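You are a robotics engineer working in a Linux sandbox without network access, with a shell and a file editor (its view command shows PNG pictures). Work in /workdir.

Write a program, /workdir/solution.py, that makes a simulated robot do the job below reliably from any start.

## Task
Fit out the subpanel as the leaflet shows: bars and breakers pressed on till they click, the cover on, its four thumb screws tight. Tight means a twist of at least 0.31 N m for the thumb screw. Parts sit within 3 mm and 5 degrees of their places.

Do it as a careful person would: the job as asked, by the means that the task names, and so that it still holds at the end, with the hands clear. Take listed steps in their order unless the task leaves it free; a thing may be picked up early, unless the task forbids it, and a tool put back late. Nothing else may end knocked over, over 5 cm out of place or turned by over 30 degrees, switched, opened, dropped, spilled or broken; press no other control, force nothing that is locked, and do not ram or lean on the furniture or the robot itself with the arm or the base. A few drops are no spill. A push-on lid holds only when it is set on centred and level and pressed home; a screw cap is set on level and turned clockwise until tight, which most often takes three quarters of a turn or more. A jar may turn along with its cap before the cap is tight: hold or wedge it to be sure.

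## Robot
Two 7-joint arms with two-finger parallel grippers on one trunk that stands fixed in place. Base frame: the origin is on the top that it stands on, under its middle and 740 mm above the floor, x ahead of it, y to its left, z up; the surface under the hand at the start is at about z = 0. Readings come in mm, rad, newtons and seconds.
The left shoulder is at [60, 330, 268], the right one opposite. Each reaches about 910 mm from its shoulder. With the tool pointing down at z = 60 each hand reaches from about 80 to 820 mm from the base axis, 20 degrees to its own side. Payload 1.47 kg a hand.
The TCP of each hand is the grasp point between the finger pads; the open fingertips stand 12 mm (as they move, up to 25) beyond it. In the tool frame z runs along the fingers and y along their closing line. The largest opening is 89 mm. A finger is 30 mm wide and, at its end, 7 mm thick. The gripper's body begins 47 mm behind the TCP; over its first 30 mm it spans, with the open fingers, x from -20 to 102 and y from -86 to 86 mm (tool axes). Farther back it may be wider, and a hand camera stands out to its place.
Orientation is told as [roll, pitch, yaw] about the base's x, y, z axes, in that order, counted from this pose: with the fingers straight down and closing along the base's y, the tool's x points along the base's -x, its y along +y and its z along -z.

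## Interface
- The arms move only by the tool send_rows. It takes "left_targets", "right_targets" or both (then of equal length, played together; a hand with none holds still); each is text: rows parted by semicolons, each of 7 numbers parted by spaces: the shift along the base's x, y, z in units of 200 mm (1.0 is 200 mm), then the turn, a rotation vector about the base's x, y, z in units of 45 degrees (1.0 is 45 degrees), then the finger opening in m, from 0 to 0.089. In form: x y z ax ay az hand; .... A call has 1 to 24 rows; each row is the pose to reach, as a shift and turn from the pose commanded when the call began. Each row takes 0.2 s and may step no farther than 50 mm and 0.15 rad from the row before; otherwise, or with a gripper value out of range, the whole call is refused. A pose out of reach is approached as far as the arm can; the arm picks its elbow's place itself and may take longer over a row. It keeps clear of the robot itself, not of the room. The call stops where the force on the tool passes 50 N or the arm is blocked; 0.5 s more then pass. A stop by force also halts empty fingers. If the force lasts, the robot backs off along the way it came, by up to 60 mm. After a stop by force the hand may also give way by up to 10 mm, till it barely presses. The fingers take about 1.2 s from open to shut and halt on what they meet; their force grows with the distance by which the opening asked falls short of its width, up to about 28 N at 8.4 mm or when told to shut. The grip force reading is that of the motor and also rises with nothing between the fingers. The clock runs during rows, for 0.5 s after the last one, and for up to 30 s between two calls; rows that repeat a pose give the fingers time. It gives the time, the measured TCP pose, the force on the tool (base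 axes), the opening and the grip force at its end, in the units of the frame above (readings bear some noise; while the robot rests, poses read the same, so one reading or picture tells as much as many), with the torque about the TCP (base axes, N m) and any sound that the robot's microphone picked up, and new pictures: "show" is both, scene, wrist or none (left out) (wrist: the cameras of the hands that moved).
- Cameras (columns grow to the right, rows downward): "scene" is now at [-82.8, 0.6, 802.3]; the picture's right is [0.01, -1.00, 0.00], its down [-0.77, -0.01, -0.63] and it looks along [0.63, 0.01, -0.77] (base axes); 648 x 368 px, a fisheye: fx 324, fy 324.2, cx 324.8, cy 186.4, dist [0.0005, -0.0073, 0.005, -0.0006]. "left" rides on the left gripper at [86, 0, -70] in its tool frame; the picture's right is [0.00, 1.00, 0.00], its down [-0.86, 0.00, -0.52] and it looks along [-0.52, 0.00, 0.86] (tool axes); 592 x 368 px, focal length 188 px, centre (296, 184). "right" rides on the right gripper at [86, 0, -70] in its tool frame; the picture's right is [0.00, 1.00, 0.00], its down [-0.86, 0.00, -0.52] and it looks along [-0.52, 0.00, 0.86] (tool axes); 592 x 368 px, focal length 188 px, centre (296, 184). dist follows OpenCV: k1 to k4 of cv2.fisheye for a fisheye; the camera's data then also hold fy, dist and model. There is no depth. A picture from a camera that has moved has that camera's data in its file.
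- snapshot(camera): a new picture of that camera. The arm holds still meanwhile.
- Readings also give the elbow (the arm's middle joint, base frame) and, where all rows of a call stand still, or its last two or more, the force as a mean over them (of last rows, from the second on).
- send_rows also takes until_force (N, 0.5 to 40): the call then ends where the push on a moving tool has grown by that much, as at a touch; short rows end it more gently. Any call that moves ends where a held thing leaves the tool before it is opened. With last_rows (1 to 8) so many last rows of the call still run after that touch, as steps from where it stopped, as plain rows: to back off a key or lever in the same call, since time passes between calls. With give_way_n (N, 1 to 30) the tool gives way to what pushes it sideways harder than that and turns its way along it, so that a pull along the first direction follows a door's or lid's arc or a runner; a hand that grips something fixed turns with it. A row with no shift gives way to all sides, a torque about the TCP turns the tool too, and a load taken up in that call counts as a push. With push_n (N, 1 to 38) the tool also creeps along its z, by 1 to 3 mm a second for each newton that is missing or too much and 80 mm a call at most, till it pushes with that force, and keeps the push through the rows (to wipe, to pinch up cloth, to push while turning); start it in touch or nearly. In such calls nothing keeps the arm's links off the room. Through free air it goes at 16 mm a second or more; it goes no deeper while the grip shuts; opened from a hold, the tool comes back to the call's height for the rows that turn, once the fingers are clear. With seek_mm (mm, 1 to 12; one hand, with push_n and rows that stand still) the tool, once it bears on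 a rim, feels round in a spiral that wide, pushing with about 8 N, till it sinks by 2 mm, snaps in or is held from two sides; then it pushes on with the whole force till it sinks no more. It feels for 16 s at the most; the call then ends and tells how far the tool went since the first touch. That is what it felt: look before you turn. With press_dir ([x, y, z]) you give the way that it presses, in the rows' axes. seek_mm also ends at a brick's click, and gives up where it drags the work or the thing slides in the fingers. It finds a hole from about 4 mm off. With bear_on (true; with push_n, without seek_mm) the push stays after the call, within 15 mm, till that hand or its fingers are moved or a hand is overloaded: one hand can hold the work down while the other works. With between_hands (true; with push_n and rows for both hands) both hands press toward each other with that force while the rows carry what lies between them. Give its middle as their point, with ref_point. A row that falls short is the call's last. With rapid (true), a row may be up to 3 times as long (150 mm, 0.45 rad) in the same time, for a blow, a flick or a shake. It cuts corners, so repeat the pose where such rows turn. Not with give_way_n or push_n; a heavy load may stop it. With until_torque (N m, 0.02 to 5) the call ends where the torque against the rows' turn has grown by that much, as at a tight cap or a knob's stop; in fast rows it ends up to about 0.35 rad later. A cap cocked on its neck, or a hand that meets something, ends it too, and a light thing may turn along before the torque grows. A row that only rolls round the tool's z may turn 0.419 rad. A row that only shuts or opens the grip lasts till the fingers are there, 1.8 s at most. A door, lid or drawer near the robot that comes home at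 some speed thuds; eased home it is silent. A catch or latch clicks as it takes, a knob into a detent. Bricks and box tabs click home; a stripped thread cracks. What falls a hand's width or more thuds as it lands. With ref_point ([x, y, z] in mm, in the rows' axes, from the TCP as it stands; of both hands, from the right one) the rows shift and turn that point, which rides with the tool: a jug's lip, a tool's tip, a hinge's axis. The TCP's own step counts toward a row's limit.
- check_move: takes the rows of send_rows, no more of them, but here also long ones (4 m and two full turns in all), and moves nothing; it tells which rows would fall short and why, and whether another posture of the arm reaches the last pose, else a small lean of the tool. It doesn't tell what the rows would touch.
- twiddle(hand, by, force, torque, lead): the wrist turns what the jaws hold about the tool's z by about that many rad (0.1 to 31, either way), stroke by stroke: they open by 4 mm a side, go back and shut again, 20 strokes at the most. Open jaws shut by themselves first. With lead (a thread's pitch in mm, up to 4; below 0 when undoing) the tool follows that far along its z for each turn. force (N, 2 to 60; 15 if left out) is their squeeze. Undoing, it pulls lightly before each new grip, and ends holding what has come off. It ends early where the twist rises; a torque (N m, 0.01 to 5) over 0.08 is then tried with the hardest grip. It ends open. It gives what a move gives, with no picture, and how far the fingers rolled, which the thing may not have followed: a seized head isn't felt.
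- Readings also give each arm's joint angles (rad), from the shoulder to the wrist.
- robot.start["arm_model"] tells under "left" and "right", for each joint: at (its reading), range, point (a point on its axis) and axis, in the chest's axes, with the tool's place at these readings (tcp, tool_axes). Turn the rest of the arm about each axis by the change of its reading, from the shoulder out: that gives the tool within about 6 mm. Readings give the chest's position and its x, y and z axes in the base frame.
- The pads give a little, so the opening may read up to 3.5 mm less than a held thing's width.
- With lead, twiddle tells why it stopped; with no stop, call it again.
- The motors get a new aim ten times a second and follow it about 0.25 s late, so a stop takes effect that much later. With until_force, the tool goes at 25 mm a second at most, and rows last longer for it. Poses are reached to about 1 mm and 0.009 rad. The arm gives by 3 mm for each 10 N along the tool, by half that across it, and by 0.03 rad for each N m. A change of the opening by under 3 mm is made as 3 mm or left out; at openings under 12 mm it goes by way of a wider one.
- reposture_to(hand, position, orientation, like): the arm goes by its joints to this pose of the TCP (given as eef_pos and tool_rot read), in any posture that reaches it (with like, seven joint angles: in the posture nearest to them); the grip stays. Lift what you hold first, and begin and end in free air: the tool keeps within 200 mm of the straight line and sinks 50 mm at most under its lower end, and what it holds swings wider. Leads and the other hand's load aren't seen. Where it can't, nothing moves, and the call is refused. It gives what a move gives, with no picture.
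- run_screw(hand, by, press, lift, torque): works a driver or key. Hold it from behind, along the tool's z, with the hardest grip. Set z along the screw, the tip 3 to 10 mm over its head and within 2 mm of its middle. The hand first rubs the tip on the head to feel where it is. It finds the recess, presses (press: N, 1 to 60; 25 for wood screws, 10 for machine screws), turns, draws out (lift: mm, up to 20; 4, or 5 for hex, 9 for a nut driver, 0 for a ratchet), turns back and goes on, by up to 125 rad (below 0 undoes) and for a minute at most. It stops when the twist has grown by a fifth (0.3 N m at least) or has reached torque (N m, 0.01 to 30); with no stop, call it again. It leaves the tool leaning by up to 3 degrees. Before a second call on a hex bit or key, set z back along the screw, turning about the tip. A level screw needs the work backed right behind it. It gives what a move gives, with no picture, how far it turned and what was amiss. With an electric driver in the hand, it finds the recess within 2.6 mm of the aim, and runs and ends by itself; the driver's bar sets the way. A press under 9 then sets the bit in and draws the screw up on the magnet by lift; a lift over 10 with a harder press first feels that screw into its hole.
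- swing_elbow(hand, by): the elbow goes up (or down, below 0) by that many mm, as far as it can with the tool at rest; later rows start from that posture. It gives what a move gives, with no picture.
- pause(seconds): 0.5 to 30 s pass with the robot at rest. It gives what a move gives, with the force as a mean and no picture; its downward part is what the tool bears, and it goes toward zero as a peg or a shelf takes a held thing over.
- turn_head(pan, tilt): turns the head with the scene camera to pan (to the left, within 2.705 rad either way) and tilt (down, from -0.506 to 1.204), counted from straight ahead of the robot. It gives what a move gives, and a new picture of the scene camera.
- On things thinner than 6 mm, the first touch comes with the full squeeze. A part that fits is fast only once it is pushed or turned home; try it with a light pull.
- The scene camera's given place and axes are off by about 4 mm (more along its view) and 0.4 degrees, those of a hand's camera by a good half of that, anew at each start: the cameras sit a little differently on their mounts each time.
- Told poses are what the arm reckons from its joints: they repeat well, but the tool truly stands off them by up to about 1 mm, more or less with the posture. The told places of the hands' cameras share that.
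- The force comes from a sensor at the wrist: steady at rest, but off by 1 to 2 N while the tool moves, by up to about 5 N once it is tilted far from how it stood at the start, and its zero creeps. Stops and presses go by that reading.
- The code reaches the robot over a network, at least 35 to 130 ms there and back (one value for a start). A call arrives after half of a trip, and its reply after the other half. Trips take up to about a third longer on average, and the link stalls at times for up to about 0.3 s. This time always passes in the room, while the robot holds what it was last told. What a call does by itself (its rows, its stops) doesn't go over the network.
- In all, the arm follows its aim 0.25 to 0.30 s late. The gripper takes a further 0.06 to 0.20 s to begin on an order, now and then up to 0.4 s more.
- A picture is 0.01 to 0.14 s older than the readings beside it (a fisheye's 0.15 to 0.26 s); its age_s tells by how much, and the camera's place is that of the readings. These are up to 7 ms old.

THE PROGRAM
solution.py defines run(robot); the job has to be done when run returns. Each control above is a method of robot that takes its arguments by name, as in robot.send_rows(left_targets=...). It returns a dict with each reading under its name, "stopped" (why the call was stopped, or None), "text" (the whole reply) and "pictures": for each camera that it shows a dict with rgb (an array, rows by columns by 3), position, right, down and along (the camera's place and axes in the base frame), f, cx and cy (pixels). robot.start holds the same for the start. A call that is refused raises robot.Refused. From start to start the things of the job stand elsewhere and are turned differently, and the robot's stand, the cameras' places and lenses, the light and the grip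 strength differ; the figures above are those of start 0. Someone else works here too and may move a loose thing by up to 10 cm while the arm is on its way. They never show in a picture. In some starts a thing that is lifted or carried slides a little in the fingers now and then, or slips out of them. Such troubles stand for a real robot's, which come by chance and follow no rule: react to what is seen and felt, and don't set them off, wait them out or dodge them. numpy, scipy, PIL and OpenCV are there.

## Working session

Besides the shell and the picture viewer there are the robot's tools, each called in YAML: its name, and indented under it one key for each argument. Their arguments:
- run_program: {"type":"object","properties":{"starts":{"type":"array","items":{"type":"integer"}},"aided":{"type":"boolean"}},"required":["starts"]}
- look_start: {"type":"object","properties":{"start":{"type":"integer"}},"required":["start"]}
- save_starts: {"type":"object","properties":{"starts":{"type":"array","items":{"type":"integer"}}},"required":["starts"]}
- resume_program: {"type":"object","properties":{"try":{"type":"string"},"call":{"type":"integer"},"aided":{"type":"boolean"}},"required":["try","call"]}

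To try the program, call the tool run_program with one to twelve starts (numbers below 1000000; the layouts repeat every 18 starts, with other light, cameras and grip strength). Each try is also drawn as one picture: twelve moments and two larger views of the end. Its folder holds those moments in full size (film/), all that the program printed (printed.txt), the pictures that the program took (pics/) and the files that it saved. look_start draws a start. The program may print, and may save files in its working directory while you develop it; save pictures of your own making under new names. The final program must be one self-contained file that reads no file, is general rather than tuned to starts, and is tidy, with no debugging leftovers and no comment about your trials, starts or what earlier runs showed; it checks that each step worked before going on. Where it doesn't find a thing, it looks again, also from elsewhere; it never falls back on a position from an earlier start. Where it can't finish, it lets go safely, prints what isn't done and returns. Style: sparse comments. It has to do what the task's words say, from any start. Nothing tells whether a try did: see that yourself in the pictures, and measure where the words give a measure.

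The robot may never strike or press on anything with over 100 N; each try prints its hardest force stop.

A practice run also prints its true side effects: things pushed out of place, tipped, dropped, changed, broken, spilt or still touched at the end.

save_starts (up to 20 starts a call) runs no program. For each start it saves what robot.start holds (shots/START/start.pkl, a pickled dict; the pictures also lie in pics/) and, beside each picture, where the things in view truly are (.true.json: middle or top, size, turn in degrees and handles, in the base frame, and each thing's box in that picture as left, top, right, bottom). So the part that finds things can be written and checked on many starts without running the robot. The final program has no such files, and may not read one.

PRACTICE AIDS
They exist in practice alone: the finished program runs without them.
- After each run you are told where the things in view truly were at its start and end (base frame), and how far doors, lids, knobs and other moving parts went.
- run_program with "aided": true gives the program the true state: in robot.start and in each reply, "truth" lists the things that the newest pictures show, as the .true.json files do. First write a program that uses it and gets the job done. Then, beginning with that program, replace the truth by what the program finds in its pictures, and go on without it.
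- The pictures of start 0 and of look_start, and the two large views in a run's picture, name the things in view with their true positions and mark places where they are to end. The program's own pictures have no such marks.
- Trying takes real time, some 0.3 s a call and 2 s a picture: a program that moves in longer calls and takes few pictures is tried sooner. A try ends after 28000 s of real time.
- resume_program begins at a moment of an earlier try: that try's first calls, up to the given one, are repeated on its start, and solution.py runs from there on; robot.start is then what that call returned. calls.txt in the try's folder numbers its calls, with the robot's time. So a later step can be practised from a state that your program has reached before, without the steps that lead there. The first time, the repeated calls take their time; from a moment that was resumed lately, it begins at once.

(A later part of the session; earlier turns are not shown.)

View /workdir/v/m.png

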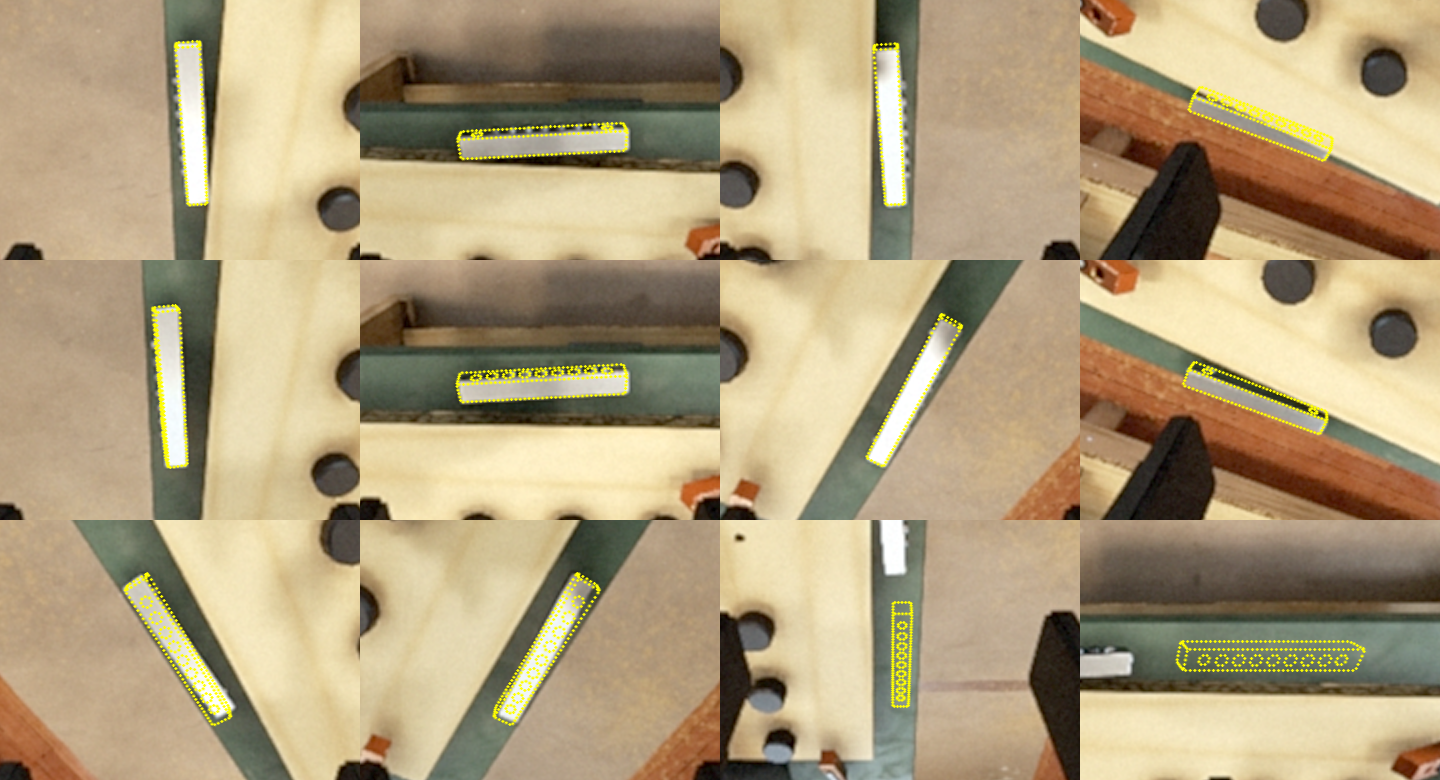

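```bash
cd /workdir && wc -l src/*.py && cat src/a_geom.py src/b_shape.py src/c_models.py
```

```text
   123 src/a_geom.py
   115 src/b_shape.py
   142 src/c_models.py
   204 src/d_view.py
   377 src/e_find.py
   217 src/f_hand.py
   211 src/g_plan.py
   646 src/h_job.py
  2035 total
"""Fits out the subpanel: bars, breakers, cover and thumb screws, in the leaflet's order."""
import itertools
from contextlib import suppress
from copy import copy
from functools import cache, cached_property, partial
from typing import NamedTuple

import cv2
import numpy as np
from numpy.linalg import inv
from scipy.spatial.distance import cdist
from scipy.spatial.transform import Rotation

X, Y, Z = np.eye(3)
DEG = np.pi / 180


# ---------------------------------------------------------------- frames (4x4, mm)

def frame(at=(0, 0, 0), turn=None):
    T = np.eye(4)
    T[:3, 3] = at
    if turn is not None:
        T[:3, :3] = Rotation.from_rotvec(np.array(turn, float)).as_matrix()
    return T


def shift(x=0.0, y=0.0, z=0.0):
    return frame((x, y, z))


def spin(axis, degrees):
    return frame(turn=np.asarray(axis, float) * degrees * DEG)


def apply(T, points):
    return np.asarray(points, float) @ T[:3, :3].T + T[:3, 3]


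def apply_all(poses, points):
    return points @ poses[:, :3, :3].transpose(0, 2, 1) + poses[:, None, :3, 3]


def unit(v):
    v = np.asarray(v, float)
    return v / np.maximum(np.linalg.norm(v, axis=-1, keepdims=True), 1e-9)


def norm(v):
    return float(np.linalg.norm(v))


def rotvec(T):
    return Rotation.from_matrix(T[:3, :3]).as_rotvec()


def heading(v):
    return np.arctan2(v[1], v[0]) / DEG


def angle(u, v):
    return np.arccos(np.clip(unit(u) @ unit(v), -1, 1)) / DEG


def blend(u, v, radians):
    """u turned toward v, which is square to it."""
    radians = np.asarray(radians)[..., None]
    return u * np.cos(radians) + v * np.sin(radians)


def turn_about(axis, u, v):
    return np.arctan2(dot(np.cross(u, v), axis), dot(u, v))


def corner(a, b, opposite):
    """A triangle's angle between its sides a and b."""
    return np.arccos(np.clip((a ** 2 + b ** 2 - opposite ** 2) / (2 * a * b), -1, 1))


def wrap(degrees, period=360):
    return (degrees + period / 2) % period - period / 2


def about(T, point, turn):
    """T turned by the frame `turn` about a point of the room."""
    return frame(point) @ turn @ frame(-np.asarray(point, float)) @ T


def axes(at, y, z):
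    T = frame(at)
    z = unit(z)
    y = unit(y - z * (y @ z))
    T[:3, :3] = np.column_stack([np.cross(y, z), y, z])
    return T


def pointing_down(at, yaw=0.0):
    return frame(at) @ spin(Z, yaw) @ spin(Y, 180)


def tip_reach(opening):
    """How far the fingertips stand beyond the TCP."""
    return float(np.interp(opening, [0, 12, 25, 44, 60, 75, 89], [24.4, 25.2, 25.3, 23.9, 21.2, 17.3, 12.3]))


def ramp(x, low, high):
    return np.clip((x - low) / (high - low), 0, 1)


def dot(a, b):
    return (a * b).sum(-1)


def corners(low, high):
    return np.array(list(itertools.product(*zip(low, high))), float)


def surface(low, high, step):
    """Points on the faces of a block."""
    lines = [np.linspace(a, b, int(np.ceil((b - a) / step)) + 1) for a, b in zip(low, high)]
    grid = np.stack(np.meshgrid(*lines), -1).reshape(-1, 3)
    return grid[((grid == low) | (grid == high)).any(1)]


# ---------------------------------------------------------------- shapes

class Shape:
    """Convex solids and drawn lines, with points along their edges."""

    def __init__(self, step=3.0):
        self.step = step
        self.solids = []
        self.hulls = []
        self.balls = np.zeros((0, 4))
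        self.rows = np.zeros((0, 17))

    def line(self, a, b, one=Z, other=Z, sharp=True, dark=(0, 0, 0), weight=1.0):
        """An edge between two faces; `dark` points to its darker side, where that is known."""
        a, b = np.array(a, float), np.array(b, float)
        n = max(1, int(norm(b - a) / self.step + 0.37))
        points = a + (np.arange(n)[:, None] + 0.5) / n * (b - a)
        rest = np.concatenate([unit(b - a), one, other, dark, [sharp, weight]])
        self.rows = np.vstack([self.rows, np.hstack([points, np.tile(rest, (n, 1))])])

    def hole(self, x, y, z, radius, sides=12, weight=1.0, normal=Z):
        ring = np.column_stack([circle(x, y, radius / np.cos(np.pi / sides), sides), np.full(sides, z)])
        for a, b in zip(ring, np.roll(ring, -1, 0)):
            self.line(a, b, normal, normal, dark=unit([x, y, z] - (a + b) / 2), weight=weight)

    def prism(self, outline, z0, z1, smooth=False, place=np.eye(4), edges="top side foot", weight=1.0):
        outline = np.array(outline, float)
        low = apply(place, np.column_stack([outline, np.full(len(outline), z0)]))
        high = apply(place, np.column_stack([outline, np.full(len(outline), z1)]))
        up = place[:3, 2]
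        sides = unit(np.cross(np.roll(low, -1, 0) - low, up))
        normals = np.vstack([sides, up, -up])
        self.solids.append((normals, (normals * np.vstack([low, high[:1], low[:1]])).sum(1)))
        self.hulls.append(np.vstack([low, high]))
        middle = self.hulls[-1].mean(0)
        self.balls = np.vstack([self.balls, [*middle, np.linalg.norm(self.hulls[-1] - middle, axis=1).max()]])
        for i, side in enumerate(sides):
            j = (i + 1) % len(sides)
            if "top" in edges:
                self.line(high[i], high[j], side, up, weight=weight)
            if "foot" in edges:
                self.line(low[i], low[j], side, -up, weight=weight)
            if "side" in edges:
                self.line(low[j], high[j], side, sides[j], sharp=not smooth, weight=weight)

    def block(self, low, high, **more):
        (x0, y0, z0), (x1, y1, z1) = low, high
        self.prism([(x0, y0), (x1, y0), (x1, y1), (x0, y1)], z0, z1, **more)

    def rod(self, x, y, radius, z0, z1, sides=16, **more):
        self.prism(circle(x, y, radius * (1 + (np.pi / sides) ** 2 / 3), sides), z0, z1, smooth=True, **more)

    def holds(self, points, margin=0.0):
        return np.any([(points @ normals.T < offsets + margin).all(1) for normals, offsets in self.solids], 0)

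    def hides(self, eye, points, margin=0.0):
        """Which points lie behind or inside a solid, seen from `eye`; all in the shape's frame."""
        hidden = np.zeros(len(points), bool)
        far = np.linalg.norm(eye - points, axis=1)
        rays = (eye - points) / far[:, None]
        to_eye = eye - self.balls[:, :3]
        passing = (to_eye ** 2).sum(1) - (rays @ to_eye.T) ** 2 < (self.balls[:, 3] + margin) ** 2
        for k in np.flatnonzero(passing.any(0)):
            (normals, offsets), some = self.solids[k], passing[:, k]
            rate = rays[some] @ normals.T
            t = (offsets + margin - points[some] @ normals.T) / np.where(rate == 0, 1e-12, rate)
            hidden[some] |= np.where(rate < 0, t, 0).max(1).clip(0) < np.minimum(np.where(rate >= 0, t, 1e9).min(1), far[some])
        return hidden

    def seen(self, eye):
        """The edge points that show from `eye`."""
        rays = unit(eye - self.rows[:, :3])
        one, other = (rays * self.rows[:, 6:9]).sum(1), (rays * self.rows[:, 9:12]).sum(1)
        shown = (one * other < 0) | ((one > 0.05) & (other > 0.05) & (self.rows[:, 15] > 0))
        index = np.flatnonzero(shown)
        return index[~self.hides(eye, self.rows[index, :3] + 0.3 * rays[index], -0.15)]

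    @cached_property
    def points(self):
        return np.vstack(self.hulls)

    @cached_property
    def skin(self):
        """Points spread evenly over the outside, their normals, and which of them are on the third solid."""
        step, rows = np.ptp(self.points, axis=0).prod() ** (1 / 3) / 6.5, []
        for k, ((normals, offsets), hull) in enumerate(zip(self.solids, self.hulls)):
            low, high = hull.min(0), hull.max(0)
            for normal, offset in zip(normals, offsets):
                counts = np.where(abs(normal) > 0.99, 1, np.ceil((high - low) / step)).astype(int)
                points = low + (np.indices(counts).reshape(3, -1).T + 0.5) / counts * (high - low)
                points = points[(abs(offset - points @ normal) < step / 2) | (abs(normal).max() > 0.99)]
                points += np.outer(offset - points @ normal, normal)
                points = points[(points @ normals.T < offsets + 0.01).all(1) & ~self.holds(points + 0.5 * normal)]
                rows += [(*point, *normal, k) for point in points]
        rows = np.array(rows)
        return rows[:, :3], rows[:, 3:6], (rows[:, 6] == 2).astype(int)

    @cached_property
    def centre(self):
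        return (self.points.min(0) + self.points.max(0)) / 2

    def middle(self, T):
        return apply(T, self.centre)


def circle(x, y, radius, sides):
    a = np.arange(sides) * 2 * np.pi / sides
    return np.column_stack([x + radius * np.cos(a), y + radius * np.sin(a)])



def resting(shape, turn):
    """The shape turned that way and standing on z = 0."""
    return shift(z=-apply(turn, shape.points)[:, 2].min()) @ turn

# ---------------------------------------------------------------- the kit

BOARD_TOP = 18.0
BOARD_HALF = np.array([163.0, 128.0])
BOARD_HOLES = [(90.0, y) for y in (-90.0, -30.0, 30.0, 90.0)]
BOX_TOP = 55.4
BOX_HALF = np.array([100.0, 165.0])
SCREW_HOLES = [(83.0, -148.0), (-83.0, -148.0), (83.0, 148.0), (-83.0, 148.0)]
SLOT_PITCH = 25.4
SLOT_FLOOR = 12.4
BREAKER_SEAT = 14.2
BAR_SEAT = 29.6
BAR_TOP = 12.1
SCREW_REST = 51.0
BAR_PLACES = {"silver": (-72.0, 45.0), "copper": (74.0, -45.0)}
BREAKER_TOP = 55.6
SHANK = 11.0
COVER_THICK = 2.5
HANDLE = np.array([61.5, 45.5, 35.0])

# The leaflet's steps 3 to 5: colour and slot number (the double breaker spans slots 1 and 2).
BREAKER_STEPS = [("white", 7), ("white", 4), ("green", 1.5),
                 ("red", 3), ("red", 5), ("red", 9),
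                 ("blue", 6), ("blue", 8), ("blue", 10)]


def dark_outline(shape, first):
    """Marks the edges from row `first` on as the outline of something dark."""
    rows = shape.rows[first:]
    rows[:, 12:15] = -unit(rows[:, 6:9] + rows[:, 9:12])
    rows[:, 15] = 0


def box_shape(rim):
    s = Shape(4)
    for x, y in SCREW_HOLES:
        s.hole(x, y, BOX_TOP, 2.75, weight=2)
        a, b = np.sign([x, y])
        s.block(*np.sort([(69 * a, 134 * b, 4), (97 * a, 162 * b, BOX_TOP)], 0), edges="")
        if rim:
            s.line((69 * a, 134 * b, BOX_TOP), (69 * a, 160 * b, BOX_TOP))
            s.line((69 * a, 134 * b, BOX_TOP), (95 * a, 134 * b, BOX_TOP))
    for a in (1, -1):
        s.block(*np.sort([(97 * a, -162, 0), (99.7 * a, 162, BOX_TOP)], 0), edges="")
        s.block(*np.sort([(-97, 162 * a, 0), (97, 164.6 * a, BOX_TOP)], 0), edges="")
        if rim:
            s.line((99.7 * a, -160, BOX_TOP), (99.7 * a, 160, BOX_TOP), a * X, Z, sharp=False, weight=0.3)
            s.line((-95, 164.6 * a, BOX_TOP), (95, 164.6 * a, BOX_TOP), a * Y, Z, sharp=False, weight=0.3)
    first = len(s.rows)
    for (x, y), end in itertools.product(BAR_PLACES.values(), (-36, 36)):
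        s.rod(x, y + end, 6.7, 4.4, BAR_SEAT)
    s.block((-40.7, -130.7, 4.4), (40.7, 130.7, SLOT_FLOOR), edges="foot", weight=0.5)
    for a in (1, -1):
        s.block(*np.sort([(38.5 * a, -130.7, SLOT_FLOOR), (40.7 * a, 130.7, 20)], 0), edges="")
        s.line((40.7 * a, -130, 20), (40.7 * a, 130, 20), a * X, Z, weight=0.5)
        s.line((-38, 130.7 * a, SLOT_FLOOR), (38, 130.7 * a, SLOT_FLOOR), a * Y, Z, weight=0.5)
    dark_outline(s, first)
    return s


def breaker_shape(wide):
    s = Shape(2.5)
    s.block((-36.5, -10.2 - wide, 0), (36.5, 10.2 + wide, 11), edges="side foot")
    s.block((-36.6, -12.2 - wide, 11), (36.6, 12.2 + wide, 39.8), edges="top side foot")
    dark_outline(s, 0)
    s.block((-21.8, -12.2 - wide, 39.8), (21.8, 12.2 + wide, BREAKER_TOP), weight=1.5)
    first = len(s.rows)
    s.block((2.4, -5.6 - wide, BREAKER_TOP), (8.6, 5.6 + wide, 64.5), weight=1.5)
    dark_outline(s, first)
    return s


def bar_shape(holes=True):
    s = Shape(2.5)
    s.block((-5.9, -45.8, 0), (5.9, 45.8, 11.6))
    if not holes:
        return s
    for y in (-36, 36):
        s.hole(0, y, 11.6, 2.7, 8)
        s.hole(0, y, 0, 2.7, 8, normal=-Z)
    for y in np.arange(-27, 28, 9):
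        first = len(s.rows)
        s.hole(0, y, 12.1, 2.95, 8, weight=0.5)
        s.rows[first:, 12:15] = 0
    return s


def screw_shape():
    s = Shape(2.5)
    s.rod(0, 0, 12.55, 15.7, 26.8, sides=24)
    s.rod(0, 0, 11.0, 26.8, 28.2, sides=24, edges="top")
    s.rod(0, 0, 5.8, 11, 15.7, edges="side foot")
    dark_outline(s, 0)
    s.rod(0, 0, 2.5, 0, 11, sides=10, edges="side foot")
    return s


def cover_shape():
    s = Shape(6)
    for low, high in (((-100, -165), (-23, 165)), ((23, -165), (100, 165)), ((-23, -165), (23, -128)), ((-23, 128), (23, 165))):
        s.block((*low, 0), (*high, COVER_THICK), edges="")
    for x, y in ((100, 165), (23, 128)):
        ring = [(x, y, COVER_THICK), (-x, y, COVER_THICK), (-x, -y, COVER_THICK), (x, -y, COVER_THICK)]
        for i in range(4):
            s.line(ring[i - 1], ring[i], weight=3 if x == 23 and i % 2 else 1)
    first = len(s.rows)
    for x, y in SCREW_HOLES:
        s.hole(x, y, COVER_THICK, 3.1)
    s.rows[first:, 12:15] = 0
    for a in (1, -1):
        s.rod(0, 0, 4, -HANDLE[1], HANDLE[1], place=shift(a * HANDLE[0], 0, HANDLE[2]) @ spin(X, 90), edges="", sides=8)
        for b in (1, -1):
            s.rod(a * HANDLE[0], b * HANDLE[1], 4, COVER_THICK, HANDLE[2], edges="", sides=8)
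    return s


def board_shape():
    s = Shape(8)
    s.block((*-BOARD_HALF, 0), (*BOARD_HALF, BOARD_TOP - 0.3), edges="top")
    for x, y in BOARD_HOLES:
        s.hole(x, y, BOARD_TOP - 0.3, 2.8, 8)
    return s


def hole_shape():
    s = Shape(1.5)
    s.hole(0, 0, BOX_TOP + COVER_THICK - SCREW_REST, 2.9)
    return s


COVER_HOLE = hole_shape()
BOX_MARKS, BOX, COVER, BOARD, BARE_BAR = box_shape(False), box_shape(True), cover_shape(), board_shape(), bar_shape(False)
COLOURS = ("green", "red", "blue", "white")
SHAPES = {colour: breaker_shape(12.6 if colour == "green" else 0.0) for colour in COLOURS}
SHAPES |= {metal: bar_shape() for metal in BAR_PLACES} | {"screw": screw_shape()}



def stand_height(x):
    """The leaflet's stand rises toward the robot; nothing is planned under this slope."""
    return np.clip((340 - x) * 1.2, 0, 280)
```

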